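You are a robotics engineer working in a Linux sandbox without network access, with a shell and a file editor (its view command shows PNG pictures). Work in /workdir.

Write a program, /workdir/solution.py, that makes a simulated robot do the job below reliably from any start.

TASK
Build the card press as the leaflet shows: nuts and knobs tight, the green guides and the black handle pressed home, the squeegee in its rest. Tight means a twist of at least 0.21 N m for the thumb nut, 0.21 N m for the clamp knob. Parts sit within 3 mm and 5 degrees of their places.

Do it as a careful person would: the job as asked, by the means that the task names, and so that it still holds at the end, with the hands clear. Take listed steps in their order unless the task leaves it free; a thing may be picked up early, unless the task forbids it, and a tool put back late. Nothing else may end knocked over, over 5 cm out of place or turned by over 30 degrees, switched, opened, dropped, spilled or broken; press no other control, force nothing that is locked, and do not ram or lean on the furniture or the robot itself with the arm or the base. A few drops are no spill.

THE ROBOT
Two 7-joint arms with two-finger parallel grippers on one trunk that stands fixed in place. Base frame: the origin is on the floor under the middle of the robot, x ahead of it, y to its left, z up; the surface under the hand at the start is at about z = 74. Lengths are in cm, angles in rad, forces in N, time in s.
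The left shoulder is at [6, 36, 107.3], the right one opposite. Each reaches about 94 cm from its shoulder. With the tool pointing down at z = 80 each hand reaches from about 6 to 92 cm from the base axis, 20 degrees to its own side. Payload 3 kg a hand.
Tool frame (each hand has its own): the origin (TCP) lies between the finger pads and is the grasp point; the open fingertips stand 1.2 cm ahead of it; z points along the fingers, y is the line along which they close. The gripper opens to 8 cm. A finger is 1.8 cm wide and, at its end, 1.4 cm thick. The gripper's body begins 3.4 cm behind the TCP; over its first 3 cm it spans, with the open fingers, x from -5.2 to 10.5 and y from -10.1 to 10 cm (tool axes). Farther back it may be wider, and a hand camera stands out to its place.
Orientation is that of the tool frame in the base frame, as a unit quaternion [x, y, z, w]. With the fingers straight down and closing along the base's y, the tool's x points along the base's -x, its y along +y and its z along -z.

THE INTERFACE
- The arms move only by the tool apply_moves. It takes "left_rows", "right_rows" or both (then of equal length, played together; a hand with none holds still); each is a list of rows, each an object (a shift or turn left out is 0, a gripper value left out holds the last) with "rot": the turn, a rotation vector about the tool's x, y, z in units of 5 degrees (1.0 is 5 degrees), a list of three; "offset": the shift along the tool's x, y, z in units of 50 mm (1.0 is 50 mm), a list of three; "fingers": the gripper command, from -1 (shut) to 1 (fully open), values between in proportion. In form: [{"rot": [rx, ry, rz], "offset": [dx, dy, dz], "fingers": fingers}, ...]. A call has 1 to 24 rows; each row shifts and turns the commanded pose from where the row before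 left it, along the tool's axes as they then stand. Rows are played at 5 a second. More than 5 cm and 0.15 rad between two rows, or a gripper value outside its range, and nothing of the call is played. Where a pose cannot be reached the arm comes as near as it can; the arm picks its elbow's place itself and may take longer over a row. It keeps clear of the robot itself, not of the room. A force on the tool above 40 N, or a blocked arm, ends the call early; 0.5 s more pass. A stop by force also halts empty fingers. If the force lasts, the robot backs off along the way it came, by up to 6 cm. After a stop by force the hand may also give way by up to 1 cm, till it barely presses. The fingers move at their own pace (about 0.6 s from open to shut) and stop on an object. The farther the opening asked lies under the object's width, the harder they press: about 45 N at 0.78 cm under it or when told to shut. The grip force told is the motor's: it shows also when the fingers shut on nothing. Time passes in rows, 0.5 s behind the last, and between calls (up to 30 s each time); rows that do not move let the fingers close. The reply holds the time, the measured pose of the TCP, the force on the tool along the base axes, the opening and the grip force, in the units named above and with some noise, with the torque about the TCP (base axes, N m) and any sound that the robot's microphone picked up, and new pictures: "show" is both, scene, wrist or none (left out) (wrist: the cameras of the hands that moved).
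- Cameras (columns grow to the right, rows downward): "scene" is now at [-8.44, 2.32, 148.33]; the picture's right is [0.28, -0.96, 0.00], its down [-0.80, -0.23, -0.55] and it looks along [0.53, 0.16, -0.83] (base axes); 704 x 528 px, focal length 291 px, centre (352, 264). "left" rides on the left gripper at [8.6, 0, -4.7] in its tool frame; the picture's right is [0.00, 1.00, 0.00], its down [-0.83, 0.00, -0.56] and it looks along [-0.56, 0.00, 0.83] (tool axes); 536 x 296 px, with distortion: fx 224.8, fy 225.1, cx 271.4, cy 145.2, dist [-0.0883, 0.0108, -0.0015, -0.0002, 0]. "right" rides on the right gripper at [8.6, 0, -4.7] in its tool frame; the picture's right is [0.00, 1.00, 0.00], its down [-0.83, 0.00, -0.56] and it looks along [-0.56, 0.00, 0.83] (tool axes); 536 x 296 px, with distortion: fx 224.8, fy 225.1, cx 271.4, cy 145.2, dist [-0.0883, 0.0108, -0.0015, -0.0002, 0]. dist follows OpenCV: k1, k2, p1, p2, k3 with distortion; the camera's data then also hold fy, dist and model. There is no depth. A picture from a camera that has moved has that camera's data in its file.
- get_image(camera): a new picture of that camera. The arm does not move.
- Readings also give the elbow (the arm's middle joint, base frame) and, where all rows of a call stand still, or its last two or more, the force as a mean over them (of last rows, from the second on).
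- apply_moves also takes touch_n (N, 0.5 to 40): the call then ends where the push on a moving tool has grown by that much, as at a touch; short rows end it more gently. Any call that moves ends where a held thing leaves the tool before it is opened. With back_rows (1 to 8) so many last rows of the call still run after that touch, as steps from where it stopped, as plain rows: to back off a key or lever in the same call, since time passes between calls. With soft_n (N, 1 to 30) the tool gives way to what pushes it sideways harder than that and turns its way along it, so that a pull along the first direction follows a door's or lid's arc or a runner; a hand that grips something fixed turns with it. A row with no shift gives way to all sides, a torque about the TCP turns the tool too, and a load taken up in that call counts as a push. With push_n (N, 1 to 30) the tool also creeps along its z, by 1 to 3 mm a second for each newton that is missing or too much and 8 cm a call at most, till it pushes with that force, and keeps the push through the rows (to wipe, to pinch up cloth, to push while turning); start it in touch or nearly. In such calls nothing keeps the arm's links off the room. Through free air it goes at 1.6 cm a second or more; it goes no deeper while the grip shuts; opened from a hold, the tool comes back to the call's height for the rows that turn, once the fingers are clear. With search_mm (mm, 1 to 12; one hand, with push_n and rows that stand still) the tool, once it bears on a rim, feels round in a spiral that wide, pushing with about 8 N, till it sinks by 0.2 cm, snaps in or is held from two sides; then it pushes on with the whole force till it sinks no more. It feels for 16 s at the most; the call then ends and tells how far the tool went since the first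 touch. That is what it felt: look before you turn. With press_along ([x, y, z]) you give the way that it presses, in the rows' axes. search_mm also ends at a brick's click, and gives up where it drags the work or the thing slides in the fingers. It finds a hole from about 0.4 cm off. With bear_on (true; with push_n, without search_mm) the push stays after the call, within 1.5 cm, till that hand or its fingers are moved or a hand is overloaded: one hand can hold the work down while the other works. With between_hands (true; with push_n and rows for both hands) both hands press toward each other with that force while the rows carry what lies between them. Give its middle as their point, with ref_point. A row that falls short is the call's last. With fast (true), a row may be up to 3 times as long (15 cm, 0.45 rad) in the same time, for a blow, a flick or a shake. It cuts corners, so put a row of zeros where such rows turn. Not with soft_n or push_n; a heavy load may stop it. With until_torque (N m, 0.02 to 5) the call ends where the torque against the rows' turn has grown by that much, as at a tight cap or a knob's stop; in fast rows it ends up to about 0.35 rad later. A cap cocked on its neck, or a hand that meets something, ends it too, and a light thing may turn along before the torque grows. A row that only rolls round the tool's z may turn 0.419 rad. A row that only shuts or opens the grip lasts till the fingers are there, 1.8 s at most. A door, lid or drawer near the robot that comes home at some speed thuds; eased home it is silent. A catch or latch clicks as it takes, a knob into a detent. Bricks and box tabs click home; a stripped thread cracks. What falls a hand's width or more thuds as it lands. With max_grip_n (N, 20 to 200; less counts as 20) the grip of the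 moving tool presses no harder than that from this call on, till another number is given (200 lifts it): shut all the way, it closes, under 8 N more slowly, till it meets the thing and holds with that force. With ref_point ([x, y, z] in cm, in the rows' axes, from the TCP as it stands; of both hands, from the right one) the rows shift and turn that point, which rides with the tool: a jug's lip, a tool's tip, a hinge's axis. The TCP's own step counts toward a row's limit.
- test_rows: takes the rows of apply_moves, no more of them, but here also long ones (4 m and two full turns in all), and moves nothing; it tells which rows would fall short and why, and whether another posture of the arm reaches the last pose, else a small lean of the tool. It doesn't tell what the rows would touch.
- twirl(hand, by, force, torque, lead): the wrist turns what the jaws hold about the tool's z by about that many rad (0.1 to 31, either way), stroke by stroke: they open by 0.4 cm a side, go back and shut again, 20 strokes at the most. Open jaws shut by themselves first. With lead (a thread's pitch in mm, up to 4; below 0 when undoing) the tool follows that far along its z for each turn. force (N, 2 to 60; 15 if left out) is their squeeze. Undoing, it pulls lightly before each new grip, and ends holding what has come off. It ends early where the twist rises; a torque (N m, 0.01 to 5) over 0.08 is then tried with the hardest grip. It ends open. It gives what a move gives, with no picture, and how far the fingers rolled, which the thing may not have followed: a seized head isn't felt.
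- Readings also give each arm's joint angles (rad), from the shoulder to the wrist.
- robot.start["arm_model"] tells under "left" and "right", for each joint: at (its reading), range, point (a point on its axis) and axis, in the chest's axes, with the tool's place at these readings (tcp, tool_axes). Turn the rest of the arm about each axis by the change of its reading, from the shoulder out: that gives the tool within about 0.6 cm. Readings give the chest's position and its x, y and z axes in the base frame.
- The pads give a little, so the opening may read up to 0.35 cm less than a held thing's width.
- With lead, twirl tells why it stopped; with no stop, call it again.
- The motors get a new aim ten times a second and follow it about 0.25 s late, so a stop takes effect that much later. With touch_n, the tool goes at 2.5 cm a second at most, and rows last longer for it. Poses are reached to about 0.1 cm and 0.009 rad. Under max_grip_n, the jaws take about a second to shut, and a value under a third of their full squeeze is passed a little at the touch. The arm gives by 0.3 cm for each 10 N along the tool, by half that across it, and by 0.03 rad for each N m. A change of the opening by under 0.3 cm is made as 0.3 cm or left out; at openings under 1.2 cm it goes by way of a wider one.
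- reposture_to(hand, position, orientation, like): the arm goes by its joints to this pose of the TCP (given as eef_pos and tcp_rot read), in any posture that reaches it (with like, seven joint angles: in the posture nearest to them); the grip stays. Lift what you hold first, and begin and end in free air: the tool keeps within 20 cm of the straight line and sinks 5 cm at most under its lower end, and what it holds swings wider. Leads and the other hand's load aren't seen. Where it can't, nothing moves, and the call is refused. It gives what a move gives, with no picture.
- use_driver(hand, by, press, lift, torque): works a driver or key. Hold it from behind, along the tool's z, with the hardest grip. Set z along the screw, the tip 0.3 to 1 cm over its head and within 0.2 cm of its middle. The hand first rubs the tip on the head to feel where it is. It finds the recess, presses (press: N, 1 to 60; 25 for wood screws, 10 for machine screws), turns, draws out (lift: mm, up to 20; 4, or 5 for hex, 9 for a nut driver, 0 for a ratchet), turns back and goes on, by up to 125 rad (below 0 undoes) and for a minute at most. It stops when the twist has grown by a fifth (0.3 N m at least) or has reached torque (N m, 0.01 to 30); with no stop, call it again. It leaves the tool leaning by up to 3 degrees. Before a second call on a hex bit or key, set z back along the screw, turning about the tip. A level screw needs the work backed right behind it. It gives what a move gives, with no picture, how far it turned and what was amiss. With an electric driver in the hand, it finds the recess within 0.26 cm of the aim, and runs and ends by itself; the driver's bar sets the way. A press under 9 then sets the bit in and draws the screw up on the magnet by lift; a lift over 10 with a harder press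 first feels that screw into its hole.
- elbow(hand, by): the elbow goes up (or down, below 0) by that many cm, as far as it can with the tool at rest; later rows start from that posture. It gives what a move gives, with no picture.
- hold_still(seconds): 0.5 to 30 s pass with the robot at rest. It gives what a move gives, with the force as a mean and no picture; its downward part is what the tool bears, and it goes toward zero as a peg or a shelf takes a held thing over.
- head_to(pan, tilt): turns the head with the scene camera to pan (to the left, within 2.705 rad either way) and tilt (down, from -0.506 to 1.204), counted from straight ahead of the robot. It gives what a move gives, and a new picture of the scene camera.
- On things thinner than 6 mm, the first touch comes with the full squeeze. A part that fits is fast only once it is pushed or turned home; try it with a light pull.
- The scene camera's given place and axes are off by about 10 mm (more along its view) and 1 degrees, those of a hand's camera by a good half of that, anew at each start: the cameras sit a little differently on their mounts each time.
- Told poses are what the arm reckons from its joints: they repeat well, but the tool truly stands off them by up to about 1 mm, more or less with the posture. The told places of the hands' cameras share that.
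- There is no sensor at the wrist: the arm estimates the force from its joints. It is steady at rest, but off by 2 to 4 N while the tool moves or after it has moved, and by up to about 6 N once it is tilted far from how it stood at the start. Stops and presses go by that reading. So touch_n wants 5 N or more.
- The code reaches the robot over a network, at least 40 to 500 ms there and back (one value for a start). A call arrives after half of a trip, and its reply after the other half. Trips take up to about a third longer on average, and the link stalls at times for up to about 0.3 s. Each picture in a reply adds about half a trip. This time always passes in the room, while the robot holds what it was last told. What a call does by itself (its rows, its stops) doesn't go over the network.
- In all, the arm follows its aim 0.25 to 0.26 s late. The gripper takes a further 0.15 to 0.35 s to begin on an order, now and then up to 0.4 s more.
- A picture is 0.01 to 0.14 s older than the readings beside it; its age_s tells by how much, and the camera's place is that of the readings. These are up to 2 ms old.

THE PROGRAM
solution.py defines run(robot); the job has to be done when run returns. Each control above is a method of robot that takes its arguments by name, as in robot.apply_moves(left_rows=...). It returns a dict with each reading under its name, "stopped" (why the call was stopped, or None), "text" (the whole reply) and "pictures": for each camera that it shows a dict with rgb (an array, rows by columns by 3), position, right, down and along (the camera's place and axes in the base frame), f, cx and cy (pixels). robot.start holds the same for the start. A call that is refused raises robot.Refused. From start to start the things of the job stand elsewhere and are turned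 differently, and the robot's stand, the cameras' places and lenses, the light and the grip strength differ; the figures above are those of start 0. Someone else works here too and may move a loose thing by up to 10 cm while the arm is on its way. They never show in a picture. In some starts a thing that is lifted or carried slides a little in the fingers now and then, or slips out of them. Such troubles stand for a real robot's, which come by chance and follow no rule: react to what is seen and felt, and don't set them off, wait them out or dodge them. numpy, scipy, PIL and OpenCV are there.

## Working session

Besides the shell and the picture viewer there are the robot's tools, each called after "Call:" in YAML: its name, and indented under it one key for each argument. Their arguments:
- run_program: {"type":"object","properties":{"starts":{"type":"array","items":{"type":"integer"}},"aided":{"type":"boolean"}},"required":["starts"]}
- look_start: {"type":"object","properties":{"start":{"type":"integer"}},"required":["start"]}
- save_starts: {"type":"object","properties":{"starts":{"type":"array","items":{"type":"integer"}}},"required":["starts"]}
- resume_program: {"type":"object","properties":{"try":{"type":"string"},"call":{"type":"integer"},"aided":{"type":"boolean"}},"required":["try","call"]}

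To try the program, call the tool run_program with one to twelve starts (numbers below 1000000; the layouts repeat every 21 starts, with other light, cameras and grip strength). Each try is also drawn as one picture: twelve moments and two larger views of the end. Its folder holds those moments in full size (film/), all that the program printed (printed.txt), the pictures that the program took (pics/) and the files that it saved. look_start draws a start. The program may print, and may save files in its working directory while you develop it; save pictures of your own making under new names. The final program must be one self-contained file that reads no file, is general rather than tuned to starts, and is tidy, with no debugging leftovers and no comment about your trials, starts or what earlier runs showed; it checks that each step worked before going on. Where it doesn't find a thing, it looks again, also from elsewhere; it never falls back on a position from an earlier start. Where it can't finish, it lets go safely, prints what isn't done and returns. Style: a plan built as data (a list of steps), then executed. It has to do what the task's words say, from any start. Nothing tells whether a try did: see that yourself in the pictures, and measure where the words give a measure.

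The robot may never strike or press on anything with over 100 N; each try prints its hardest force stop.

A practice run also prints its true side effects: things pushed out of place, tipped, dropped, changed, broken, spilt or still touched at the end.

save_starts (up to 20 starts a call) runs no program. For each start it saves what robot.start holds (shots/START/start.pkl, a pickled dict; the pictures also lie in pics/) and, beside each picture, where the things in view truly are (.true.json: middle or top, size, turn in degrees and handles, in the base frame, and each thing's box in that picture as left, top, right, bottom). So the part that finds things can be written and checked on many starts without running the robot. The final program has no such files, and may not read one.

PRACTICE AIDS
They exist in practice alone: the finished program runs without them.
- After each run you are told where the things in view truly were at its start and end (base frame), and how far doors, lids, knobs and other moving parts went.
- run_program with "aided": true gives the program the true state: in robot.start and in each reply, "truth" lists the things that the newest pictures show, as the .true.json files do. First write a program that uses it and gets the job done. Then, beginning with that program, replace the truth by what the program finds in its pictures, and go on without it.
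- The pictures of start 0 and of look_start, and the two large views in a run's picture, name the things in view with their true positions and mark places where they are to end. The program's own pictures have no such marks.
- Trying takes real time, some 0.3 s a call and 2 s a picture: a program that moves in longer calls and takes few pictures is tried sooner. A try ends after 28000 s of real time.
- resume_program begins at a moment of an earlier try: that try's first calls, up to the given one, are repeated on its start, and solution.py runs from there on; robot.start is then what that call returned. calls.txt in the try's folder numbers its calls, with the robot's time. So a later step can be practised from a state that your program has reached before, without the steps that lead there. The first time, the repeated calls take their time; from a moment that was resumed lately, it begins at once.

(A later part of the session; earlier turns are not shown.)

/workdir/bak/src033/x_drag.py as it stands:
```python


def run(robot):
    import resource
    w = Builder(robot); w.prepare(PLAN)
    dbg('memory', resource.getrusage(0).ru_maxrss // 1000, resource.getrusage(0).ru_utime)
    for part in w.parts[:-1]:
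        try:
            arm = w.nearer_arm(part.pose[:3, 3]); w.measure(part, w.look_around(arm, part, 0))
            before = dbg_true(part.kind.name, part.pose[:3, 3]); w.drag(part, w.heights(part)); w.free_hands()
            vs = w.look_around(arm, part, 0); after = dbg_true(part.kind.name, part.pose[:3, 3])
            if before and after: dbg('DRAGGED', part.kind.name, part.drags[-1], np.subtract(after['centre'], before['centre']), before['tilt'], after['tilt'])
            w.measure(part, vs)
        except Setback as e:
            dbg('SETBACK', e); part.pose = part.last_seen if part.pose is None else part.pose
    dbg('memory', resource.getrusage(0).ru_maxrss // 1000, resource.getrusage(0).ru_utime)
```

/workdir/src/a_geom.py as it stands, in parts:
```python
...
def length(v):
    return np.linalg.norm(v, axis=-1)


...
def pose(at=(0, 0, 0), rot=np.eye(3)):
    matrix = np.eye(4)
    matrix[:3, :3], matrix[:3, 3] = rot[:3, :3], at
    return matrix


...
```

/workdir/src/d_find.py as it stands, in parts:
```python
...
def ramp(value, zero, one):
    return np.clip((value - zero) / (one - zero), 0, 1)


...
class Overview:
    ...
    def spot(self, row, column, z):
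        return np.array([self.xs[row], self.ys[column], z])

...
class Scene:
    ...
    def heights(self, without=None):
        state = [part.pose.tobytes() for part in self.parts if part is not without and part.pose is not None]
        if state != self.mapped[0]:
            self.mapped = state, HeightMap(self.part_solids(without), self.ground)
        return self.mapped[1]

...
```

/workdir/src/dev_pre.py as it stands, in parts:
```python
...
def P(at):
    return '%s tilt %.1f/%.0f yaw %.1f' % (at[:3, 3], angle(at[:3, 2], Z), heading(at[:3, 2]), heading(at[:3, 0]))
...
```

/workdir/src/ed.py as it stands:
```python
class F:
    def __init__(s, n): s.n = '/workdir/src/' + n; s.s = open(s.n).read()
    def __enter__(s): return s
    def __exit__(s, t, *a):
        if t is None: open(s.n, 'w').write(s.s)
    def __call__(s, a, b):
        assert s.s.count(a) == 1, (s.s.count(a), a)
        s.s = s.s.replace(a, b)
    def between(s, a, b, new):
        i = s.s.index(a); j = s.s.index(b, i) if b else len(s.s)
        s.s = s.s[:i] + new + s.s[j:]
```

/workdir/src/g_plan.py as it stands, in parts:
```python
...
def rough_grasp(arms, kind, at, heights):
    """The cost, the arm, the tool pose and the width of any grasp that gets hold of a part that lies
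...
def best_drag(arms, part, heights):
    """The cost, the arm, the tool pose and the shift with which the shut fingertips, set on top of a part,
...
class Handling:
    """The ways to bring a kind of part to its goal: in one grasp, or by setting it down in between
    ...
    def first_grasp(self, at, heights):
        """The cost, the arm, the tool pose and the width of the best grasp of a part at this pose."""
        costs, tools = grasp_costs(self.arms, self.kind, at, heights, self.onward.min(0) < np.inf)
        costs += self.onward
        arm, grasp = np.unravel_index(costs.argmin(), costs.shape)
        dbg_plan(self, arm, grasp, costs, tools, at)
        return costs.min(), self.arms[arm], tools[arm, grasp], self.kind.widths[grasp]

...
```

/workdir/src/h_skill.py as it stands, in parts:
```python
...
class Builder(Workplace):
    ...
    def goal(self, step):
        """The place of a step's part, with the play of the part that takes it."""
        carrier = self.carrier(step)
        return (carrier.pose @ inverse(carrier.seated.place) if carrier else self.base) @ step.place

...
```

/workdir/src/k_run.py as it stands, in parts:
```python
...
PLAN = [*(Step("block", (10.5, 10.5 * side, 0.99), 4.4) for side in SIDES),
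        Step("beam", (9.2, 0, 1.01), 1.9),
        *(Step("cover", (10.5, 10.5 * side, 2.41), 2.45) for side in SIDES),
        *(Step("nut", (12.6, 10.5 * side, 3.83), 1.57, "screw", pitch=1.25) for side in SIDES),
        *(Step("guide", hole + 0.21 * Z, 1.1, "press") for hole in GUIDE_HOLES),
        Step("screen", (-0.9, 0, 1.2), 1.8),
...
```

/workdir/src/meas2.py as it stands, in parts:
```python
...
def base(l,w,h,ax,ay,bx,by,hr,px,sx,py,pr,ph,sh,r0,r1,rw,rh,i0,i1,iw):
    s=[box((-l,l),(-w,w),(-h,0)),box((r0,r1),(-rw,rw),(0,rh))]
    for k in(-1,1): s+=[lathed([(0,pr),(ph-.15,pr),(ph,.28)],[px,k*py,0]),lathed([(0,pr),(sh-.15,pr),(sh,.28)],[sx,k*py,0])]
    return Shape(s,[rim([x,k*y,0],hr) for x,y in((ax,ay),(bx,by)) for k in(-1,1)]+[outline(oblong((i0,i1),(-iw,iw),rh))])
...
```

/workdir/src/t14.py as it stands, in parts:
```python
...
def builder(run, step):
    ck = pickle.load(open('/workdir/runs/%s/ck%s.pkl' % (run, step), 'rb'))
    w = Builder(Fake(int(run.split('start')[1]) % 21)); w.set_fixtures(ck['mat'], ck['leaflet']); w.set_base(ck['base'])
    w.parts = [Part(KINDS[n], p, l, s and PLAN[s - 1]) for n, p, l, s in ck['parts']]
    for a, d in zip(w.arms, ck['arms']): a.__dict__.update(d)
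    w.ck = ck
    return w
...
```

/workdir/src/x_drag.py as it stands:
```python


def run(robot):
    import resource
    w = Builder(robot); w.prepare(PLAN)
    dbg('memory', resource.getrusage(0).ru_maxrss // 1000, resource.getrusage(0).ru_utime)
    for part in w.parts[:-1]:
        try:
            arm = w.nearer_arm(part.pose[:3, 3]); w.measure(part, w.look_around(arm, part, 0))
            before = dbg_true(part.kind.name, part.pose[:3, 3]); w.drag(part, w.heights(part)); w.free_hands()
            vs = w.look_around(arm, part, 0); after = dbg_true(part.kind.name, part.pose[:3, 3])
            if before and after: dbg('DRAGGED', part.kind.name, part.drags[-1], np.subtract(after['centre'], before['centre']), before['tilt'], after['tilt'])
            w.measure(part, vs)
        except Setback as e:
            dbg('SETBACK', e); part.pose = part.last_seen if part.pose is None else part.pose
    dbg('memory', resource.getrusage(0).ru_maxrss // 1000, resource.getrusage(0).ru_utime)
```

View /workdir/runs/033_start407/film.png

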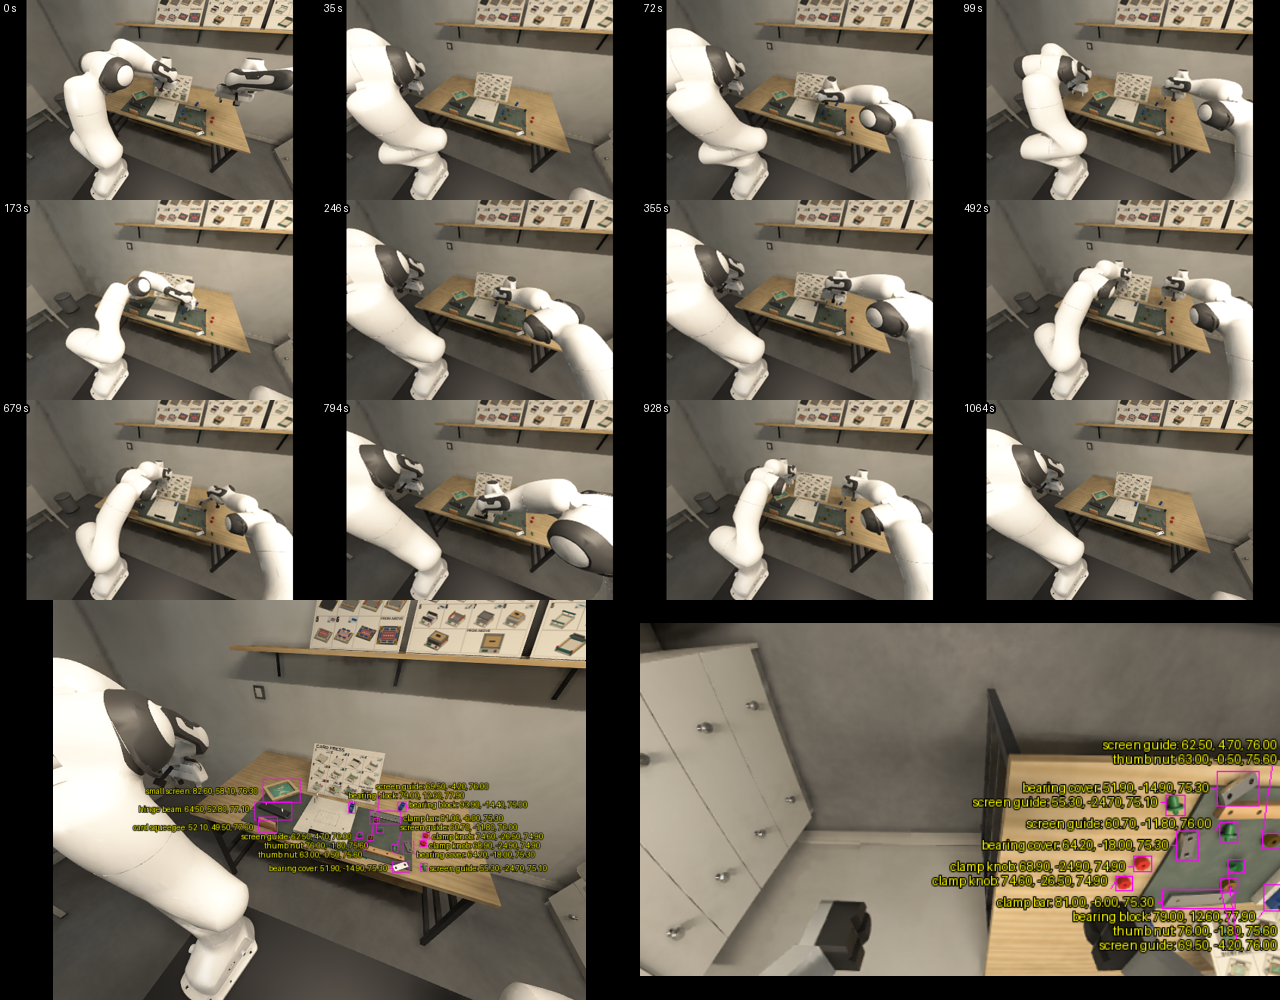

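```bash
cd /workdir/src; cat b_model2.py; cat t14.py; grep -n "def tool_turn" -A6 *.py | head -20; cat x_drag.py
```

```text
# ---------------------------------------------------------------- the parts

ANY_PITCH, SOME_PITCH = range(-180, 180, 10), range(-50, 51, 10)


@dataclass
class Hold:
    """A family of grasps: at these points of a part, closing along these lines, with the point so far
    ahead of the TCP, and with the tool pitched about the closing line."""
    points: list
    lines: list
    width: float
    depths: tuple
    pitches: range
    cost: float = 0


@dataclass(eq=False)
class Kind:
    """A sort of part. painted: the solids that have its colour; fold: how many turns about z look alike;
    lies: its directions that may point up when it lies loose; twins: turns after which it looks nearly
    the same; axial: it is put in with the first of its holds, along its axis; slack: how far off its
    lie it may be let go."""
    name: str
    shape: Shape
    colour: str
    painted: list
    fold: int
    lies: list
    holds: list
    twins: list = ()
    two_sided: bool = False
    axial: bool = False
    slack: float = 0

    def __post_init__(self):
        shape = self.shape
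        self.vivid = self.colour in ("blue", "red", "yellow", "green")
        self.painted = [shape.solids[k] for k in self.painted]
        self.paint = np.vstack([0.2 * solid.centre + 0.8 * solid.skin(shape.radius / 6) for solid in self.painted])
        self.skin = np.vstack([solid.skin(max(0.4, shape.radius / 12)) for solid in shape.solids])
        self.middle = (shape.corners.min(0) + shape.corners.max(0)) / 2
        self.hold_points = np.unique(np.round([point for hold in self.holds for point in hold.points]), axis=0)
        self.lengthwise = np.ptp(shape.corners, axis=0).argmax()
        self.symmetries = np.array([pose(rot=turn(Z * spin * 360 / self.fold) @ turn(X * 180 * flip))
                                    for spin in range(self.fold) for flip in range(1 + self.two_sided)])
        self.rests = [self.grounded(pose(rot=swing(up, Z))) for up in self.lies]
        self.ups = np.vstack([self.symmetries[:, :3, :3] @ up for up in self.lies])
        spiral = np.arange(300) + 0.5
        leans = turn(np.outer(137.5 * spiral, Z)) @ turn(np.outer(np.degrees(np.arccos(1 - spiral / 150)), Y))
        self.turns = (leans[:, None] @ turn(np.outer(np.arange(0, 360 / self.fold - 7, 15), Z))).reshape(-1, 3, 3)
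        self.grasps, self.widths, self.costs, self.fitting = map(np.array, zip(*self.list_grasps()))

    def lookalikes(self, at):
        """Poses that are easily taken for this one."""
        turns = [turn(twin) for twin in self.twins] + [turn(180 * at[2, :3])] * (self.fold != 2)
        return [at @ pose(self.middle, rot) @ pose(-self.middle) for rot in turns]

    def tumbled(self, at):
        """This pose rolled about the part's length or, for a round part, tipped over to every side."""
        along, middle = at[:3, self.lengthwise], carry(at, self.middle)
        tips = circle(80, 0, 6) if self.axial else np.outer((-60, -30, 30, 60), along)
        return [pose(middle, turn(tip)) @ pose(-middle) @ at for tip in tips]

    def levelled(self, at):
        """The part tipped from this pose into the nearest way in which it can lie."""
        ups = self.ups @ at[:3, :3].T
        return pose(at[:3, 3], swing(ups[ups[:, 2].argmax()], Z) @ at[:3, :3])

    def grounded(self, at):
        """The part lowered from this pose to a floor at height zero."""
        return shifted(at, -Z * carry(at, self.shape.corners)[:, 2].min())

    def list_grasps(self):
        """For each grasp: the tool in the part's frame, its width and cost, and if it can put the part in."""
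        for hold in self.holds:
            fingers = finger_points(hold.width + 0.1)
            for point, line, depth, pitch in itertools.product(hold.points, hold.lines, hold.depths, hold.pitches):
                rot = (swing(Y, line) if line[2] else turn(Z * (heading(line) - 90))) @ tool_turn(0, pitch)
                tool = pose(point - depth * rot[:, 2], rot)
                skin, tips = carry(inverse(tool), self.skin), carry(tool, fingers)
                if (self.shape.radius < 3 or all(solid.gap(skin).min() > 0.3 for solid in PALM[:3])) \
                        and all(solid.gap(tips).min() > 0.02 for solid in self.shape.solids):
                    yield (tool, hold.width, hold.cost + 3 * abs(depth - hold.depths[0]),
                           not self.axial or hold is self.holds[0])

    def tools(self, at):
        """The tool poses of all grasps of the part at this pose, by grasp and by symmetry."""
        if self.fold > 12 and abs(at[2, 2]) < 0.999:
            at = at @ pose(rot=turn(Z * heading(at[2, :3])))
        return at @ self.symmetries @ self.grasps[:, None]


def leaning(degrees):
    return turn(Y * degrees) @ Z


MIDDLE = [(0, 0, 0)]
KINDS = {kind.name: kind for kind in (
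    Kind("screen", SCREEN, "teal", [4], 1, [Z],
         [Hold([(x, y, 0) for x in (-1, 1) for y in (-8, 8)], [Y, -Y], 2, (0.65, 0.95), SOME_PITCH),
          Hold([(7, 0, 0), (-7, -2.5, 0), (-7, 2.5, 0)], [X, -X], 2, (0.65, 0.95), SOME_PITCH, 1)]),
    Kind("beam", BEAM, "black", [0, 1], 1, [Z],
         [Hold([(0, 0, 0.3)], [X, -X], 4, (0.55, 0.9, 1.25, 1.4), SOME_PITCH),
          Hold([(0, -3, 0.3), (0, 3, 0.3)], [X, -X], 4, (0.55, 0.9), SOME_PITCH, 5)]),
    Kind("bar", BAR, "pale", [0], 2, [Z, Y],
         [Hold(MIDDLE, [Y], 4, (0.9, 1.1), SOME_PITCH),
          Hold([(-3, 0, 0), (3, 0, 0)], [Y], 4, (0.9, 1.1), SOME_PITCH, 4)], two_sided=True),
    Kind("squeegee", SQUEEGEE, "wood", [0], 2, [Z, X, Y],
         [Hold([(0, 0, 1)], [X], 1.6, (0.3,), SOME_PITCH),
          Hold([(0, -3, 0.6), (0, 3, 0.6)], [X], 1.6, (0.6,), SOME_PITCH, 2),
          Hold([(0, -3.3, -0.78), (0, 3.3, -0.78)], [Z, -Z], 5.45, (0.7, 1.2), range(-180, 180, 15), 2)], slack=3),
    Kind("block", BLOCK, "blue", [0, 1, 2], 2, [Z, Y, -Z],
         [Hold(MIDDLE, [Y], 2.4, (0.5, 0.85), ANY_PITCH), Hold(MIDDLE, [X], 6.4, (0.5, 0.85), ANY_PITCH, 1),
          Hold([(-1.9, 0, 0), (1.9, 0, 0)], [Y, Z, -Z], 2.4, (0.85,), range(-180, 180, 15), 3)],
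         twins=[180 * X, 90 * X, -90 * X], slack=14),
    Kind("nut", NUT, "yellow", [0, 1], 24, [Z, X, -Z],
         [Hold(MIDDLE, [Y], 2.76, (0.55, 0.8), [0]),
          Hold([(0, 0, 0), (0, 0, -0.45)], [Y], 2.76, (0.5, 0.85), ANY_PITCH, 1)],
         twins=[180 * X], axial=True, slack=14),
    Kind("knob", KNOB, "red", [0, 1], 7, [Z, X, -Z],
         [Hold([(0.07, 0, 0)], [X, -X], 2.66, (0.45, 0.8), [0]),
          Hold([(0.07, 0, 0), (0.07, 0, -0.4)], [X, -X], 2.66, (0.5, 0.85), ANY_PITCH, 1),
          Hold([(-0.2, 0, 0), (-0.2, 0, -0.4)], [Y, -Y], 2.73, (0.5, 0.85), ANY_PITCH, 1.5)],
         twins=[180 * X], axial=True, slack=14),
    Kind("guide", GUIDE, "green", [0, 1, 2], 24, [leaning(48), leaning(114)],
         [Hold([(0, 0, 1.2)], [Y], 1.38, (0.35,), [0]), Hold(MIDDLE, [Y], 2.58, (0.5, 0.75, 0.92), ANY_PITCH, 1),
          Hold([(0, 0, -1.25)], [Y], 0.76, (0.6,), range(-120, 121, 10), 5)],
         axial=True, slack=8),
    Kind("cover", COVER, "pale", [0], 2, [Z, Y],
         [Hold(MIDDLE, [Y], 2.4, (0.9, 1.1), SOME_PITCH), Hold(MIDDLE, [X], 6.4, (0.9, 1.1, 1.4), ANY_PITCH, 1),
          Hold([(-2, 0, 0), (2, 0, 0)], [Y], 2.4, (0.9, 1.1), SOME_PITCH, 3)], two_sided=True, slack=40),
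    Kind("handle", HANDLE, "black", [0, 1], 24, [Z, leaning(78), -Z],
         [Hold(MIDDLE, [Y], 2.4, (0.3,), [0]), Hold(MIDDLE, [Y], 2.4, (0.4, 0.8), ANY_PITCH, 1)],
         twins=[180 * X], axial=True, slack=10))}
from off import *
import solution, time, resource, tracemalloc
class Fake:
    def __init__(s, k): s.start = pickle.load(open('/workdir/shots/%d/start.pkl' % k, 'rb'))
def builder(run, step):
    ck = pickle.load(open('/workdir/runs/%s/ck%s.pkl' % (run, step), 'rb'))
    w = Builder(Fake(int(run.split('start')[1]) % 21)); w.set_fixtures(ck['mat'], ck['leaflet']); w.set_base(ck['base'])
    w.parts = [Part(KINDS[n], p, l, s and PLAN[s - 1]) for n, p, l, s in ck['parts']]
    for a, d in zip(w.arms, ck['arms']): a.__dict__.update(d)
    w.ck = ck
    return w
def views(w, run, ns):
    vs = [loadview(run, n, [a.correction for a in w.arms]) for n in ns]
    for v in vs: v.white = w.arms[HANDS.index(v.hand)].white
    return vs
if __name__ == '__main__':
    print(resource.getrusage(0).ru_maxrss / 1e3)
    w = builder('018_start9', 4)
    at = [f for f in pickle.load(open('/workdir/runs/018_start9/fits.pkl', 'rb')) if f[5] == 542][0][2]
    t = time.time(); tracemalloc.start(); print(rough_grasp(w.arms, KINDS['cover'], at, w.heights())[0], time.time() - t, tracemalloc.get_traced_memory()[1] / 1e6, resource.getrusage(0).ru_maxrss / 1e3, len(FINGER_POINTS), len(PALM_POINTS))
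    for n, k in KINDS.items():
        tracemalloc.reset_peak(); t = time.time(); h = Handling(w, k, w.base @ [s for s in PLAN if s.name == n][0].place, w.heights()); h.first_grasp(pose([45, -10, 78]), w.heights())
        print(n, len(k.grasps) * len(k.symmetries), '%.1fs %.0fMB' % (time.time() - t, tracemalloc.get_traced_memory()[1] / 1e6))
b_model.py:92:def tool_turn(yaw, pitch=0.0):
b_model.py-93-    """The tool pointing down, leaned about its closing line and then turned about the vertical."""
b_model.py-94-    return turn(Z * yaw) @ turn(Y * pitch) @ DOWN


def run(robot):
    import resource
    w = Builder(robot); w.prepare(PLAN)
    dbg('memory', resource.getrusage(0).ru_maxrss // 1000, resource.getrusage(0).ru_utime)
    for part in w.parts[:-1]:
        try:
            arm = w.nearer_arm(part.pose[:3, 3]); w.measure(part, w.look_around(arm, part, 0))
            before = dbg_true(part.kind.name, part.pose[:3, 3]); w.drag(part, w.heights(part)); w.free_hands()
            vs = w.look_around(arm, part, 0); after = dbg_true(part.kind.name, part.pose[:3, 3])
            if before and after: dbg('DRAGGED', part.kind.name, part.drags[-1], np.subtract(after['centre'], before['centre']), before['tilt'], after['tilt'])
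            w.measure(part, vs)
        except Setback as e:
            dbg('SETBACK', e); part.pose = part.last_seen if part.pose is None else part.pose
    dbg('memory', resource.getrusage(0).ru_maxrss // 1000, resource.getrusage(0).ru_utime)
```

```bash
cd /workdir/src; cat x_run.py; cat build.sh; sed -n '/^def finger_solids/,$p' b_model.py | head -80; grep -n "^BLOCK" -A4 b_model.py
```

```text
_build, _prepare, _run = Builder.build, Builder.prepare, run
def _b(self, step):
    number = [s is step for s in _PLAN].index(True)
    if _D.get('step') != number: dbg_checkpoint(self, number)
    _D['step'] = number; _D['w'] = self
    _build(self, step)
def _p(self, plan):
    if self.robot.start['clock'] > 1: dbg_restore(self)
    else: _prepare(self, _PLAN)
Builder.build, Builder.prepare, _PLAN = _b, _p, list(PLAN)
def run(robot):
    first = 0
    if robot.start['clock'] > 1:
        state = _pk.loads(__import__('base64').b64decode(_RESUME)); first = state['number']
        robot.start.setdefault('arm_model', state['model'][0]); robot.start.setdefault('chest position', state['model'][1])
    PLAN[:] = _PLAN[first:LAST]
    global print
    print = lambda *a, _print=print, **k: _print(*a, **k) if 'file' in k or a[0] != 'In place:' else None
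    _run(robot)
#!/bin/bash
# usage: build.sh [extra files]: a development build with logging
cd /workdir/src; cat a_geom.py dev_pre.py [b-k]_*.py "$@" > ../solution.py; python3 -m py_compile ../solution.py
def finger_solids(width, grow=0.0):
    solids = []
    for side in SIDES:
        def ring(x, inner, outer, z):
            ys = (side * (width / 2 + inner - grow), side * (width / 2 + outer + grow))
            return oblong((-x - grow, x + grow), ys, z)
        solids += [Solid([ring(0.9, 0, 1.4, 1.2 + grow), ring(0.9, 0, 1.5, -0.6 - grow)]),
                   Solid([ring(0.9, 0.9, 1.5, -0.6), ring(1, 1.5, 2.6, -2.3)]),
                   Solid([ring(1.05, 0.8, 2.6, -2.2 + grow), ring(1.05, 0.8, 2.7, -3.4)])]
    return solids


PALM_POINTS = np.vstack([solid.skin(spacing) for solid, spacing in zip(PALM, (1.5, 1, 1, 2, 3, 3))])
FINGER_POINTS = np.vstack([solid.skin(0.55) for solid in finger_solids(0.002)]).astype(np.float32)


def finger_points(width):
    """Points on both fingers, for one opening or for an array of them."""
    return FINGER_POINTS + np.multiply.outer(np.float32(width) / 2, np.float32(np.sign(FINGER_POINTS) * Y))


def tool_turn(yaw, pitch=0.0):
    """The tool pointing down, leaned about its closing line and then turned about the vertical."""
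    return turn(Z * yaw) @ turn(Y * pitch) @ DOWN
32:BLOCK = Shape([box((-3.18, 3.18), (-1.18, 1.18), (-0.97, -0.1)),
33-               box((-3.18, -0.56), (-1.18, 1.18), (-0.1, 0.97)),
34-               box((0.56, 3.18), (-1.18, 1.18), (-0.1, 0.97))],
35-              [rim([2.1 * end, 0, 0.97 * face], 0.46, Z * face) for end in SIDES for face in SIDES],
36-              stress=lambda x, y, z: 2 * (abs(x) < 0.6))
```

```bash
cd /workdir/src; export OMP_NUM_THREADS=1 OPENBLAS_NUM_THREADS=1
for d in ../runs/*; do s=${d##*start}; [ $((s%21)) = 8 ] && [ -f $d/ck1.pkl ] && echo $d; done
python3 - <<'E'
from ed import F
with F('g_plan.py') as r:
    r('''    draw it out of a cramped spot. Ways that have been tried count against a shift."""''',
      '''    draw it out of a cramped spot or in from afar. Ways that have been tried count against a shift."""''')
    r('''        return (sum(bumps) + 9 * off_table + 0.02 * abs(shift @ part.pose[:3, part.kind.lengthwise])
''','''        far = 4 * ramp(min(length(middle + shift - arm.shoulder) for arm in arms), 88, 100)
        return (sum(bumps) + 9 * off_table + far + 0.02 * abs(shift @ part.pose[:3, part.kind.lengthwise])
''')
    r('''for pitch in (-25, 0, 25)])''','''for pitch in (-45, -25, 0, 25, 45)])''')
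E
echo "LAST = 17" > x_opt.py; ./build.sh x_run.py x_opt.py
cat > t33.py <<'E'
from t14 import *
import sys
solution.dbg = lambda *a: print(*a) if a[0] in ('drag','rough') else 0
solution.dbg_plan = lambda *a: 0
w = builder(sys.argv[1], 1)
print([a.shoulder for a in w.arms], w.base[:3,3], w.arms[1].limits)
part = [p for p in w.parts if p.kind.name == 'block' and not p.seated][0]
print(P(part.pose))
h = Handling(w, part.kind, w.goal(PLAN[1]), w.heights(part))
for xy in ((90.8,-10),(92,-12),(93,-13.5),(93.9,-14.4),(94.9,-14.4),(95.9,-14.4)):
    part.pose = pose([*xy, part.pose[2,3]], part.pose); H = w.heights(part)
    print(xy, 'dist', length(part.pose[:3,3]-w.arms[1].shoulder), 'grasp', h.first_grasp(part.pose, H)[0])
    rough_grasp(w.arms, part.kind, part.pose, H); best_drag(w.arms, part, H)
E
```

```text
../runs/016_start8
../runs/018_start8
../runs/020_start29
```

```bash
cd /workdir/src; export OMP_NUM_THREADS=1 OPENBLAS_NUM_THREADS=1; python3 t33.py 020_start29
```

```text
[array([  6.01,  36.  , 107.31]), array([  6.01, -36.  , 107.31])] [68.5  22.97 76.91] [[-164.  164.]
 [ -99.   99.]
 [-164.  164.]
 [   6.  174.]
 [-164.  164.]
 [ -33.  179.]
 [-209.  119.]]
[ 90.76 -10.16  74.98] tilt 0.0/-45 yaw -19.0
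(90.8, -10) dist 94.3968595110087 grasp inf
rough block 15.13909773080204 right 4.3781423007722 [ 88.59 -10.    75.71] tilt 30.0/-170 yaw -170.0
drag block 20.125969368756493 right [ 90.1  -10.    77.43] tilt 45.0/180 yaw 180.0 [ 90.8  -10.    74.98] [-3.23 -1.34  0.  ]
(92, -12) dist 94.95105626343035 grasp inf
rough block 21.996059301810405 right 6.349436465930829 [ 90.39 -12.93  75.63] tilt 40.0/-150 yaw -150.0
drag block 21.30012834969415 right [ 91.3  -12.    77.43] tilt 45.0/180 yaw 180.0 [ 92.   -12.    74.98] [-3.23 -1.34  0.  ]
(93, -13.5) dist 95.4931049109888 grasp inf
rough block 17.770193521288732 right 3.694480042810294 [ 90.56 -13.19  75.63] tilt 40.0/180 yaw 180.0
drag block 24.420258763778968 right [ 91.11 -12.85  77.43] tilt 45.0/180 yaw 180.0 [ 93.   -13.5   74.98] [-3.23 -1.34  0.  ]
(93.9, -14.4) dist 96.10741431097351 grasp inf
rough block inf left 4.304632740821274 [ 93.71 -14.4   75.14] tilt 50.0/180 yaw 0.0
drag block 29.43972403069195 right [ 91.31 -13.75  77.43] tilt 45.0/180 yaw 180.0 [ 93.9  -14.4   74.98] [-3.23 -1.34  0.  ]
(94.9, -14.4) dist 97.02275550375342 grasp inf
rough block inf left 4.304632740821274 [ 94.71 -14.4   75.14] tilt 50.0/180 yaw 0.0
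drag block inf left [ 93.01 -13.75  77.43] tilt 45.0/180 yaw 0.0 [ 94.9  -14.4   74.98] [-3.23 -1.34  0.  ]
(95.9, -14.4) dist 97.93975232530005 grasp inf
rough block inf left 4.304632740821274 [ 95.71 -14.4   75.14] tilt 50.0/180 yaw 0.0
drag block inf left [ 94.01 -13.75  77.43] tilt 45.0/180 yaw 0.0 [ 95.9  -14.4   74.98] [-3.23 -1.34  0.  ]
```

Call:
run_program:
  starts: [407,410,411,412,413,414,415,416]
  aided: true

```text
start 407: the program ran to its end; ended at 2372 s after 723 calls; force stops 0; side effects: none; picture: runs/034_start407/film.png
truly, at the start (base frame, cm): bearing block middle [71.5, 3.0, 75.9], turned -90.0 degrees; bearing cover middle [51.9, -14.9, 75.3], turned -143.0 degrees; bearing block middle [90.8, -10.0, 75.0], turned 71.0 degrees; bearing cover middle [64.2, -18.0, 75.3], turned 109.0 degrees; hinge beam middle [64.5, 52.8, 77.1], turned 81.0 degrees; small screen middle [82.6, 58.1, 76.3], turned -38.0 degrees; clamp bar middle [81.0, -6.0, 75.3], turned -90.0 degrees; card squeegee middle [52.1, 49.5, 77.6], turned 84.0 degrees; thumb nut middle [76.0, -1.8, 75.6], turned 178.0 degrees; thumb nut middle [63.0, -0.5, 75.6], turned -90.0 degrees; clamp knob middle [74.6, -26.5, 74.9], turned -56.0 degrees; clamp knob middle [68.9, -24.9, 74.9], turned -147.0 degrees; screen guide middle [62.5, 4.7, 76.0], turned -84.0 degrees; screen guide middle [69.5, -4.2, 76.0], turned 120.0 degrees; screen guide middle [60.7, -11.8, 76.0], turned -155.0 degrees; screen guide middle [55.3, -24.7, 75.1], turned -138.0 degrees
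truly, at the end (base frame, cm): bearing block middle [79.0, 12.5, 77.9], turned -90.0 degrees; bearing cover middle [79.0, 33.6, 79.3], turned -90.0 degrees; bearing block middle [79.0, 33.5, 77.9], turned -90.0 degrees; bearing cover middle [79.0, 12.5, 79.3], turned 90.0 degrees; hinge beam middle [76.6, 23.0, 79.1], turned -90.0 degrees; small screen middle [67.6, 23.0, 78.7], turned -90.0 degrees; clamp bar middle [76.3, 22.9, 79.3], turned -90.0 degrees; card squeegee middle [55.5, 22.9, 79.8], turned -90.0 degrees; thumb nut middle [81.0, 33.5, 80.5], turned 105.0 degrees; thumb nut middle [81.1, 12.5, 80.5], turned -63.0 degrees; clamp knob middle [76.4, 17.5, 80.7], turned 68.0 degrees; clamp knob middle [76.4, 28.5, 80.7], turned -120.0 degrees; screen guide middle [62.9, 32.8, 77.4], turned -130.0 degrees; screen guide middle [58.8, 17.5, 77.4], turned 1.0 degrees; screen guide middle [58.7, 28.5, 77.4], turned 144.0 degrees; screen guide middle [63.0, 13.2, 77.4], turned -165.0 degrees
Setback: the right hand did not get there: out of reach
The card press is built.

start 410: the program ran to its end; ended at 2099 s after 704 calls; force stops 0; side effects: none; picture: runs/034_start410/film.png
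truly, at the start (base frame, cm): bearing block middle [54.2, 6.4, 75.9], turned 87.0 degrees; bearing cover middle [53.9, -7.5, 75.3], turned -176.0 degrees; bearing block middle [42.5, -8.0, 75.9], turned -115.0 degrees; bearing cover middle [78.5, -4.9, 74.4], turned -19.0 degrees; hinge beam middle [41.5, 52.0, 77.1], turned -90.0 degrees; small screen middle [63.4, 57.6, 76.3], turned -87.0 degrees; clamp bar middle [61.0, -6.0, 75.3], turned -90.0 degrees; card squeegee middle [35.0, 52.0, 77.8], turned -90.0 degrees; thumb nut middle [53.7, 1.5, 75.6], turned 93.0 degrees; thumb nut middle [66.0, -1.4, 74.9], turned 86.0 degrees; clamp knob middle [61.2, -24.0, 74.9], turned -4.0 degrees; clamp knob middle [30.0, -18.2, 74.9], turned -102.0 degrees; screen guide middle [33.2, 3.4, 76.0], turned -56.0 degrees; screen guide middle [43.9, -14.7, 76.0], turned -22.0 degrees; screen guide middle [52.0, -23.1, 75.1], turned 143.0 degrees; screen guide middle [37.7, -21.7, 75.1], turned -19.0 degrees
truly, at the end (base frame, cm): bearing block middle [58.9, 33.4, 77.9], turned 90.0 degrees; bearing cover middle [58.8, 12.5, 79.3], turned -90.0 degrees; bearing block middle [58.9, 12.5, 77.9], turned -90.0 degrees; bearing cover middle [58.9, 33.4, 79.3], turned 90.0 degrees; hinge beam middle [56.4, 23.0, 79.1], turned -90.0 degrees; small screen middle [47.4, 23.1, 78.7], turned -90.0 degrees; clamp bar middle [56.2, 22.9, 79.3], turned -90.0 degrees; card squeegee middle [35.5, 23.0, 79.8], turned 90.0 degrees; thumb nut middle [61.0, 12.4, 80.5], turned 115.0 degrees; thumb nut middle [61.0, 33.4, 80.5], turned -32.0 degrees; clamp knob middle [56.2, 28.5, 80.7], turned -52.0 degrees; clamp knob middle [56.2, 17.5, 80.7], turned 118.0 degrees; screen guide middle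 [42.9, 13.2, 77.4], turned 71.0 degrees; screen guide middle [42.9, 32.8, 77.4], turned 61.0 degrees; screen guide middle [38.7, 28.5, 77.4], turned 144.0 degrees; screen guide middle [38.7, 17.5, 77.4], turned -34.0 degrees
Setback: the block is not where it was
Setback: the right hand did not get there: stopped in row 6 (right hand): the held thing left the tool; the commanded pose is now the measured one
The card press is built.

start 411: the program ran to its end; ended at 2167 s after 761 calls; force stops 0; side effects: none; picture: runs/034_start411/film.png
truly, at the start (base frame, cm): bearing block middle [46.5, -7.0, 75.9], turned -90.0 degrees; bearing cover middle [45.9, -13.1, 75.3], turned -1.0 degrees; bearing block middle [74.5, -13.0, 75.0], turned 35.0 degrees; bearing cover middle [47.9, -22.0, 75.3], turned 95.0 degrees; hinge beam middle [36.5, 42.0, 77.1], turned -90.0 degrees; small screen middle [53.0, 48.4, 76.3], turned 24.0 degrees; clamp bar middle [56.0, -16.0, 75.3], turned -90.0 degrees; card squeegee middle [25.5, 45.5, 76.8], turned 103.0 degrees; thumb nut middle [54.2, -3.7, 75.6], turned 176.0 degrees; thumb nut middle [39.7, -3.6, 75.6], turned 75.0 degrees; clamp knob middle [28.1, -12.2, 75.8], turned 121.0 degrees; clamp knob middle [29.7, -35.0, 74.9], turned -128.0 degrees; screen guide middle [28.7, -3.7, 76.0], turned 157.0 degrees; screen guide middle [39.8, -31.4, 75.4], turned -66.0 degrees; screen guide middle [40.1, -38.0, 75.1], turned -117.0 degrees; screen guide middle [52.1, -32.7, 75.1], turned -131.0 degrees
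truly, at the end (base frame, cm): bearing block middle [53.8, 2.5, 77.9], turned -90.0 degrees; bearing cover middle [53.8, 23.4, 79.3], turned 90.0 degrees; bearing cover middle [54.0, 2.5, 79.3], turned -90.0 degrees; hinge beam middle [51.4, 13.1, 79.1], turned -90.0 degrees; small screen middle [42.4, 13.1, 78.7], turned -90.0 degrees; clamp bar middle [51.1, 13.1, 79.3], turned -90.0 degrees; card squeegee middle [30.4, 12.9, 79.8], turned -90.0 degrees; thumb nut middle [56.0, 2.5, 80.5], turned 133.0 degrees; thumb nut middle [56.0, 23.5, 80.5], turned 127.0 degrees; clamp knob middle [51.2, 7.6, 80.7], turned -88.0 degrees; clamp knob middle [51.2, 18.6, 80.7], turned -40.0 degrees; screen guide middle [33.7, 7.5, 77.4], turned -12.0 degrees; screen guide middle [37.9, 22.8, 77.4], turned -121.0 degrees; screen guide middle [33.7, 18.5, 77.4], turned -159.0 degrees; screen guide middle [37.9, 3.2, 77.4], turned -98.0 degrees; lifting handle middle [35.4, 13.1, 80.2], turned 151.0 degrees
Setback: the squeegee does not go in
Setback: the left hand did not get there: stopped in row 16 (left hand): the held thing left the tool; the commanded pose is now the measured one
Setback: the squeegee is not where it was
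Setback: the squeegee is not in the fingers
The card press is built.

start 412: the program ran to its end; ended at 2114 s after 616 calls; force stops 0; side effects: none; picture: runs/034_start412/film.png
truly, at the start (base frame, cm): bearing block middle [52.0, 5.6, 75.9], turned -64.0 degrees; bearing cover middle [55.8, -12.8, 75.3], turned 13.0 degrees; bearing block middle [67.1, -1.0, 75.4], turned -14.0 degrees; bearing cover middle [44.8, -21.2, 74.4], turned 3.0 degrees; hinge beam middle [41.5, 57.0, 77.1], turned -90.0 degrees; small screen middle [59.5, 60.9, 76.3], turned 160.0 degrees; clamp bar middle [61.0, -1.0, 75.3], turned -90.0 degrees; card squeegee middle [30.1, 48.6, 76.7], turned 95.0 degrees; thumb nut middle [43.0, 10.0, 75.6], turned -90.0 degrees; thumb nut middle [30.5, 11.0, 74.7], turned -46.0 degrees; clamp knob middle [29.9, -4.8, 74.9], turned -66.0 degrees; clamp knob middle [32.5, -19.9, 74.9], turned -101.0 degrees; screen guide middle [42.7, 5.1, 76.0], turned -34.0 degrees; screen guide middle [50.6, -9.8, 76.0], turned -167.0 degrees; screen guide middle [51.1, -5.3, 76.0], turned -102.0 degrees; screen guide middle [30.8, -11.8, 75.1], turned -80.0 degrees
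truly, at the end (base frame, cm): bearing block middle [58.8, 17.4, 77.9], turned 90.0 degrees; bearing cover middle [58.8, 38.5, 79.3], turned 90.0 degrees; bearing block middle [58.8, 38.4, 77.9], turned 90.0 degrees; bearing cover middle [59.0, 17.5, 79.3], turned 90.0 degrees; hinge beam middle [56.4, 27.8, 79.1], turned -90.0 degrees; small screen middle [47.4, 28.0, 78.7], turned -90.0 degrees; clamp bar middle [56.2, 27.8, 79.3], turned -90.0 degrees; card squeegee middle [35.4, 27.9, 79.8], turned -90.0 degrees; thumb nut middle [61.0, 17.5, 80.5], turned -88.0 degrees; thumb nut middle [61.0, 38.5, 80.5], turned 63.0 degrees; clamp knob middle [56.2, 33.3, 80.7], turned 96.0 degrees; clamp knob middle [56.2, 22.3, 80.7], turned -80.0 degrees; screen guide middle [42.9, 37.8, 77.4], turned -132.0 degrees; screen guide middle [38.7, 22.4, 77.4], turned -1.0 degrees; screen guide middle [38.7, 33.4, 77.4], turned 39.0 degrees; screen guide middle [42.9, 18.2, 77.4], turned -40.0 degrees
The card press is built.

start 413: the program ran to its end; ended at 1849 s after 584 calls; force stops 1, the hardest at 49 N; side effects: none; picture: runs/034_start413/film.png
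truly, at the start (base frame, cm): bearing block middle [46.5, 8.0, 75.9], turned -90.0 degrees; bearing cover middle [45.6, -7.3, 75.3], turned -103.0 degrees; bearing block middle [46.9, -2.9, 75.9], turned 92.0 degrees; bearing cover middle [63.6, -6.9, 74.4], turned -151.0 degrees; hinge beam middle [36.5, 57.0, 77.1], turned -90.0 degrees; small screen middle [55.0, 65.7, 76.3], turned -106.0 degrees; clamp bar middle [56.0, -1.0, 75.3], turned -90.0 degrees; card squeegee middle [30.0, 57.0, 77.8], turned -90.0 degrees; thumb nut middle [54.5, 10.4, 75.6], turned -141.0 degrees; thumb nut middle [61.0, 5.4, 74.9], turned 82.0 degrees; clamp knob middle [26.0, -14.1, 75.0], turned 98.0 degrees; clamp knob middle [37.2, -2.9, 75.8], turned -95.0 degrees; screen guide middle [25.4, 6.0, 75.3], turned -110.0 degrees; screen guide middle [25.1, 1.7, 75.1], turned -175.0 degrees; screen guide middle [48.8, -16.8, 75.1], turned 64.0 degrees; screen guide middle [35.4, -17.7, 75.1], turned 78.0 degrees
truly, at the end (base frame, cm): bearing block middle [53.8, 17.5, 77.9], turned -90.0 degrees; bearing cover middle [53.8, 17.4, 79.3], turned 90.0 degrees; bearing block middle [53.9, 38.4, 77.9], turned -90.0 degrees; bearing cover middle [53.8, 38.4, 79.3], turned -90.0 degrees; hinge beam middle [51.5, 27.9, 79.1], turned -90.0 degrees; small screen middle [42.5, 27.9, 78.7], turned -90.0 degrees; clamp bar middle [51.2, 27.9, 79.3], turned -90.0 degrees; card squeegee middle [30.4, 28.1, 79.8], turned 90.0 degrees; thumb nut middle [56.0, 17.4, 80.5], turned 143.0 degrees; thumb nut middle [56.0, 38.4, 80.5], turned 98.0 degrees; clamp knob middle [51.3, 33.4, 80.7], turned 108.0 degrees; clamp knob middle [51.3, 22.4, 80.7], turned -98.0 degrees; screen guide middle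 [37.9, 37.7, 77.4], turned 89.0 degrees; screen guide middle [33.7, 22.5, 77.4], turned -172.0 degrees; screen guide middle [37.9, 18.1, 77.4], turned -132.0 degrees; screen guide middle [33.7, 33.5, 77.4], turned 155.0 degrees
The card press is built.

start 414: the program ran to its end; ended at 1712 s after 566 calls; force stops 0; side effects: none; picture: runs/034_start414/film.png
truly, at the start (base frame, cm): bearing block middle [53.8, 4.7, 75.9], turned -67.0 degrees; bearing cover middle [65.4, -19.8, 75.3], turned -45.0 degrees; bearing block middle [47.6, -12.0, 75.9], turned 123.0 degrees; bearing cover middle [56.9, -20.1, 75.3], turned 139.0 degrees; hinge beam middle [48.5, 53.7, 77.1], turned 121.0 degrees; small screen middle [68.3, 55.8, 76.3], turned -6.0 degrees; clamp bar middle [66.0, -6.0, 75.3], turned -90.0 degrees; card squeegee middle [34.6, 46.0, 76.7], turned -87.0 degrees; thumb nut middle [38.3, -1.9, 75.6], turned 160.0 degrees; thumb nut middle [65.0, 6.0, 75.6], turned -172.0 degrees; clamp knob middle [37.2, -13.7, 75.8], turned -78.0 degrees; clamp knob middle [57.2, -7.5, 75.8], turned 25.0 degrees; screen guide middle [35.6, 5.4, 75.1], turned 158.0 degrees; screen guide middle [50.9, -26.1, 75.1], turned -39.0 degrees; screen guide middle [48.1, -5.7, 76.0], turned 147.0 degrees; screen guide middle [34.6, -24.6, 75.1], turned 122.0 degrees
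truly, at the end (base frame, cm): bearing block middle [63.9, 12.4, 77.9], turned -90.0 degrees; bearing cover middle [63.8, 12.4, 79.3], turned -90.0 degrees; bearing block middle [63.8, 33.4, 77.9], turned 90.0 degrees; bearing cover middle [63.9, 33.4, 79.3], turned -90.0 degrees; hinge beam middle [61.5, 22.8, 79.1], turned -90.0 degrees; small screen middle [52.5, 23.0, 78.7], turned -91.0 degrees; clamp bar middle [61.2, 22.9, 79.3], turned -90.0 degrees; card squeegee middle [40.5, 23.1, 79.8], turned -90.0 degrees; thumb nut middle [66.0, 33.4, 80.5], turned -153.0 degrees; thumb nut middle [66.0, 12.4, 80.5], turned 125.0 degrees; clamp knob middle [61.3, 28.3, 80.7], turned 9.0 degrees; clamp knob middle [61.3, 17.3, 80.7], turned -68.0 degrees; screen guide middle [47.9, 13.2, 77.4], turned -84.0 degrees; screen guide middle [47.9, 32.8, 77.4], turned -118.0 degrees; screen guide middle [43.7, 17.5, 77.4], turned -69.0 degrees; screen guide middle [43.7, 28.5, 77.4], turned -20.0 degrees
The card press is built.

start 415: the program ran to its end; ended at 1896 s after 656 calls; force stops 0; side effects: none; picture: runs/034_start415/film.png
truly, at the start (base frame, cm): bearing block middle [61.5, -7.0, 75.9], turned -90.0 degrees; bearing cover middle [54.0, -38.9, 74.4], turned -90.0 degrees; bearing block middle [74.7, -13.6, 75.9], turned -98.0 degrees; bearing cover middle [61.5, -25.0, 75.3], turned -90.0 degrees; hinge beam middle [51.5, 42.0, 77.1], turned -90.0 degrees; small screen middle [66.0, 42.0, 76.3], turned -90.0 degrees; clamp bar middle [74.4, -20.5, 75.3], turned 170.0 degrees; card squeegee middle [45.0, 42.0, 77.8], turned -90.0 degrees; thumb nut middle [54.6, -9.9, 75.6], turned -6.0 degrees; thumb nut middle [74.6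, -8.1, 75.6], turned 123.0 degrees; clamp knob middle [81.7, -30.4, 74.9], turned -152.0 degrees; clamp knob middle [57.1, -18.2, 75.8], turned 148.0 degrees; screen guide middle [40.4, 22.8, 75.1], turned -161.0 degrees; screen guide middle [61.9, -33.0, 75.1], turned -177.0 degrees; screen guide middle [54.6, -35.3, 75.1], turned -124.0 degrees; screen guide middle [40.4, -21.7, 75.3], turned -162.0 degrees
truly, at the end (base frame, cm): bearing block middle [68.8, 23.4, 77.9], turned 90.0 degrees; bearing cover middle [68.8, 23.4, 79.3], turned 90.0 degrees; bearing block middle [68.8, 2.5, 77.9], turned -90.0 degrees; bearing cover middle [68.8, 2.4, 79.3], turned -90.0 degrees; hinge beam middle [66.4, 13.0, 79.1], turned -90.0 degrees; small screen middle [57.4, 13.1, 78.7], turned -90.0 degrees; clamp bar middle [66.2, 12.9, 79.3], turned 90.0 degrees; card squeegee middle [45.3, 13.1, 79.8], turned -90.0 degrees; thumb nut middle [70.9, 2.4, 80.5], turned -38.0 degrees; thumb nut middle [71.0, 23.4, 80.5], turned -151.0 degrees; clamp knob middle [66.2, 18.5, 80.7], turned 152.0 degrees; clamp knob middle [66.2, 7.5, 80.7], turned -48.0 degrees; screen guide middle [52.8, 3.2, 77.4], turned -48.0 degrees; screen guide middle [48.6, 7.5, 77.4], turned 28.0 degrees; screen guide middle [48.7, 18.5, 77.4], turned -152.0 degrees; screen guide middle [52.9, 22.8, 77.4], turned -82.0 degrees
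The card press is built.

start 416: the program ran to its end; ended at 1952 s after 606 calls; force stops 0; side effects: none; picture: runs/034_start416/film.png
truly, at the start (base frame, cm): bearing block middle [71.8, 10.3, 75.4], turned -8.0 degrees; bearing cover middle [50.6, -26.9, 74.9], turned -107.0 degrees; bearing block middle [56.5, -8.0, 75.9], turned -90.0 degrees; bearing cover middle [56.6, -16.2, 75.3], turned -19.0 degrees; hinge beam middle [46.1, 48.7, 77.1], turned -92.0 degrees; small screen middle [62.0, 50.4, 76.3], turned -170.0 degrees; clamp bar middle [69.3, -20.4, 75.3], turned -72.0 degrees; card squeegee middle [40.0, 47.0, 77.8], turned -90.0 degrees; thumb nut middle [37.9, -3.8, 75.6], turned -76.0 degrees; thumb nut middle [45.5, -5.1, 75.6], turned -99.0 degrees; clamp knob middle [34.9, -10.7, 74.9], turned 153.0 degrees; clamp knob middle [39.2, -25.9, 75.2], turned 120.0 degrees; screen guide middle [68.1, -4.0, 76.0], turned -5.0 degrees; screen guide middle [49.5, -12.0, 76.0], turned -76.0 degrees; screen guide middle [59.5, -26.7, 75.1], turned -11.0 degrees; screen guide middle [37.6, -21.2, 76.0], turned -87.0 degrees
truly, at the end (base frame, cm): bearing block middle [63.9, 28.5, 77.9], turned -90.0 degrees; bearing cover middle [63.9, 28.5, 79.3], turned -90.0 degrees; bearing block middle [64.0, 7.6, 77.9], turned -90.0 degrees; bearing cover middle [63.9, 7.5, 79.3], turned 90.0 degrees; hinge beam middle [61.5, 18.0, 79.1], turned -90.0 degrees; small screen middle [52.5, 18.0, 78.7], turned -89.0 degrees; clamp bar middle [61.2, 18.0, 79.3], turned -90.0 degrees; card squeegee middle [40.4, 17.8, 79.8], turned 90.0 degrees; thumb nut middle [66.0, 28.6, 80.5], turned 124.0 degrees; thumb nut middle [66.1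, 7.6, 80.5], turned 44.0 degrees; clamp knob middle [61.4, 12.5, 80.7], turned 177.0 degrees; clamp knob middle [61.3, 23.5, 80.7], turned 38.0 degrees; screen guide middle [48.0, 8.2, 77.4], turned 172.0 degrees; screen guide middle [47.9, 27.8, 77.4], turned 30.0 degrees; screen guide middle [43.7, 23.5, 77.4], turned -130.0 degrees; screen guide middle [43.8, 12.5, 77.4], turned -28.0 degrees
The card press is built.
```

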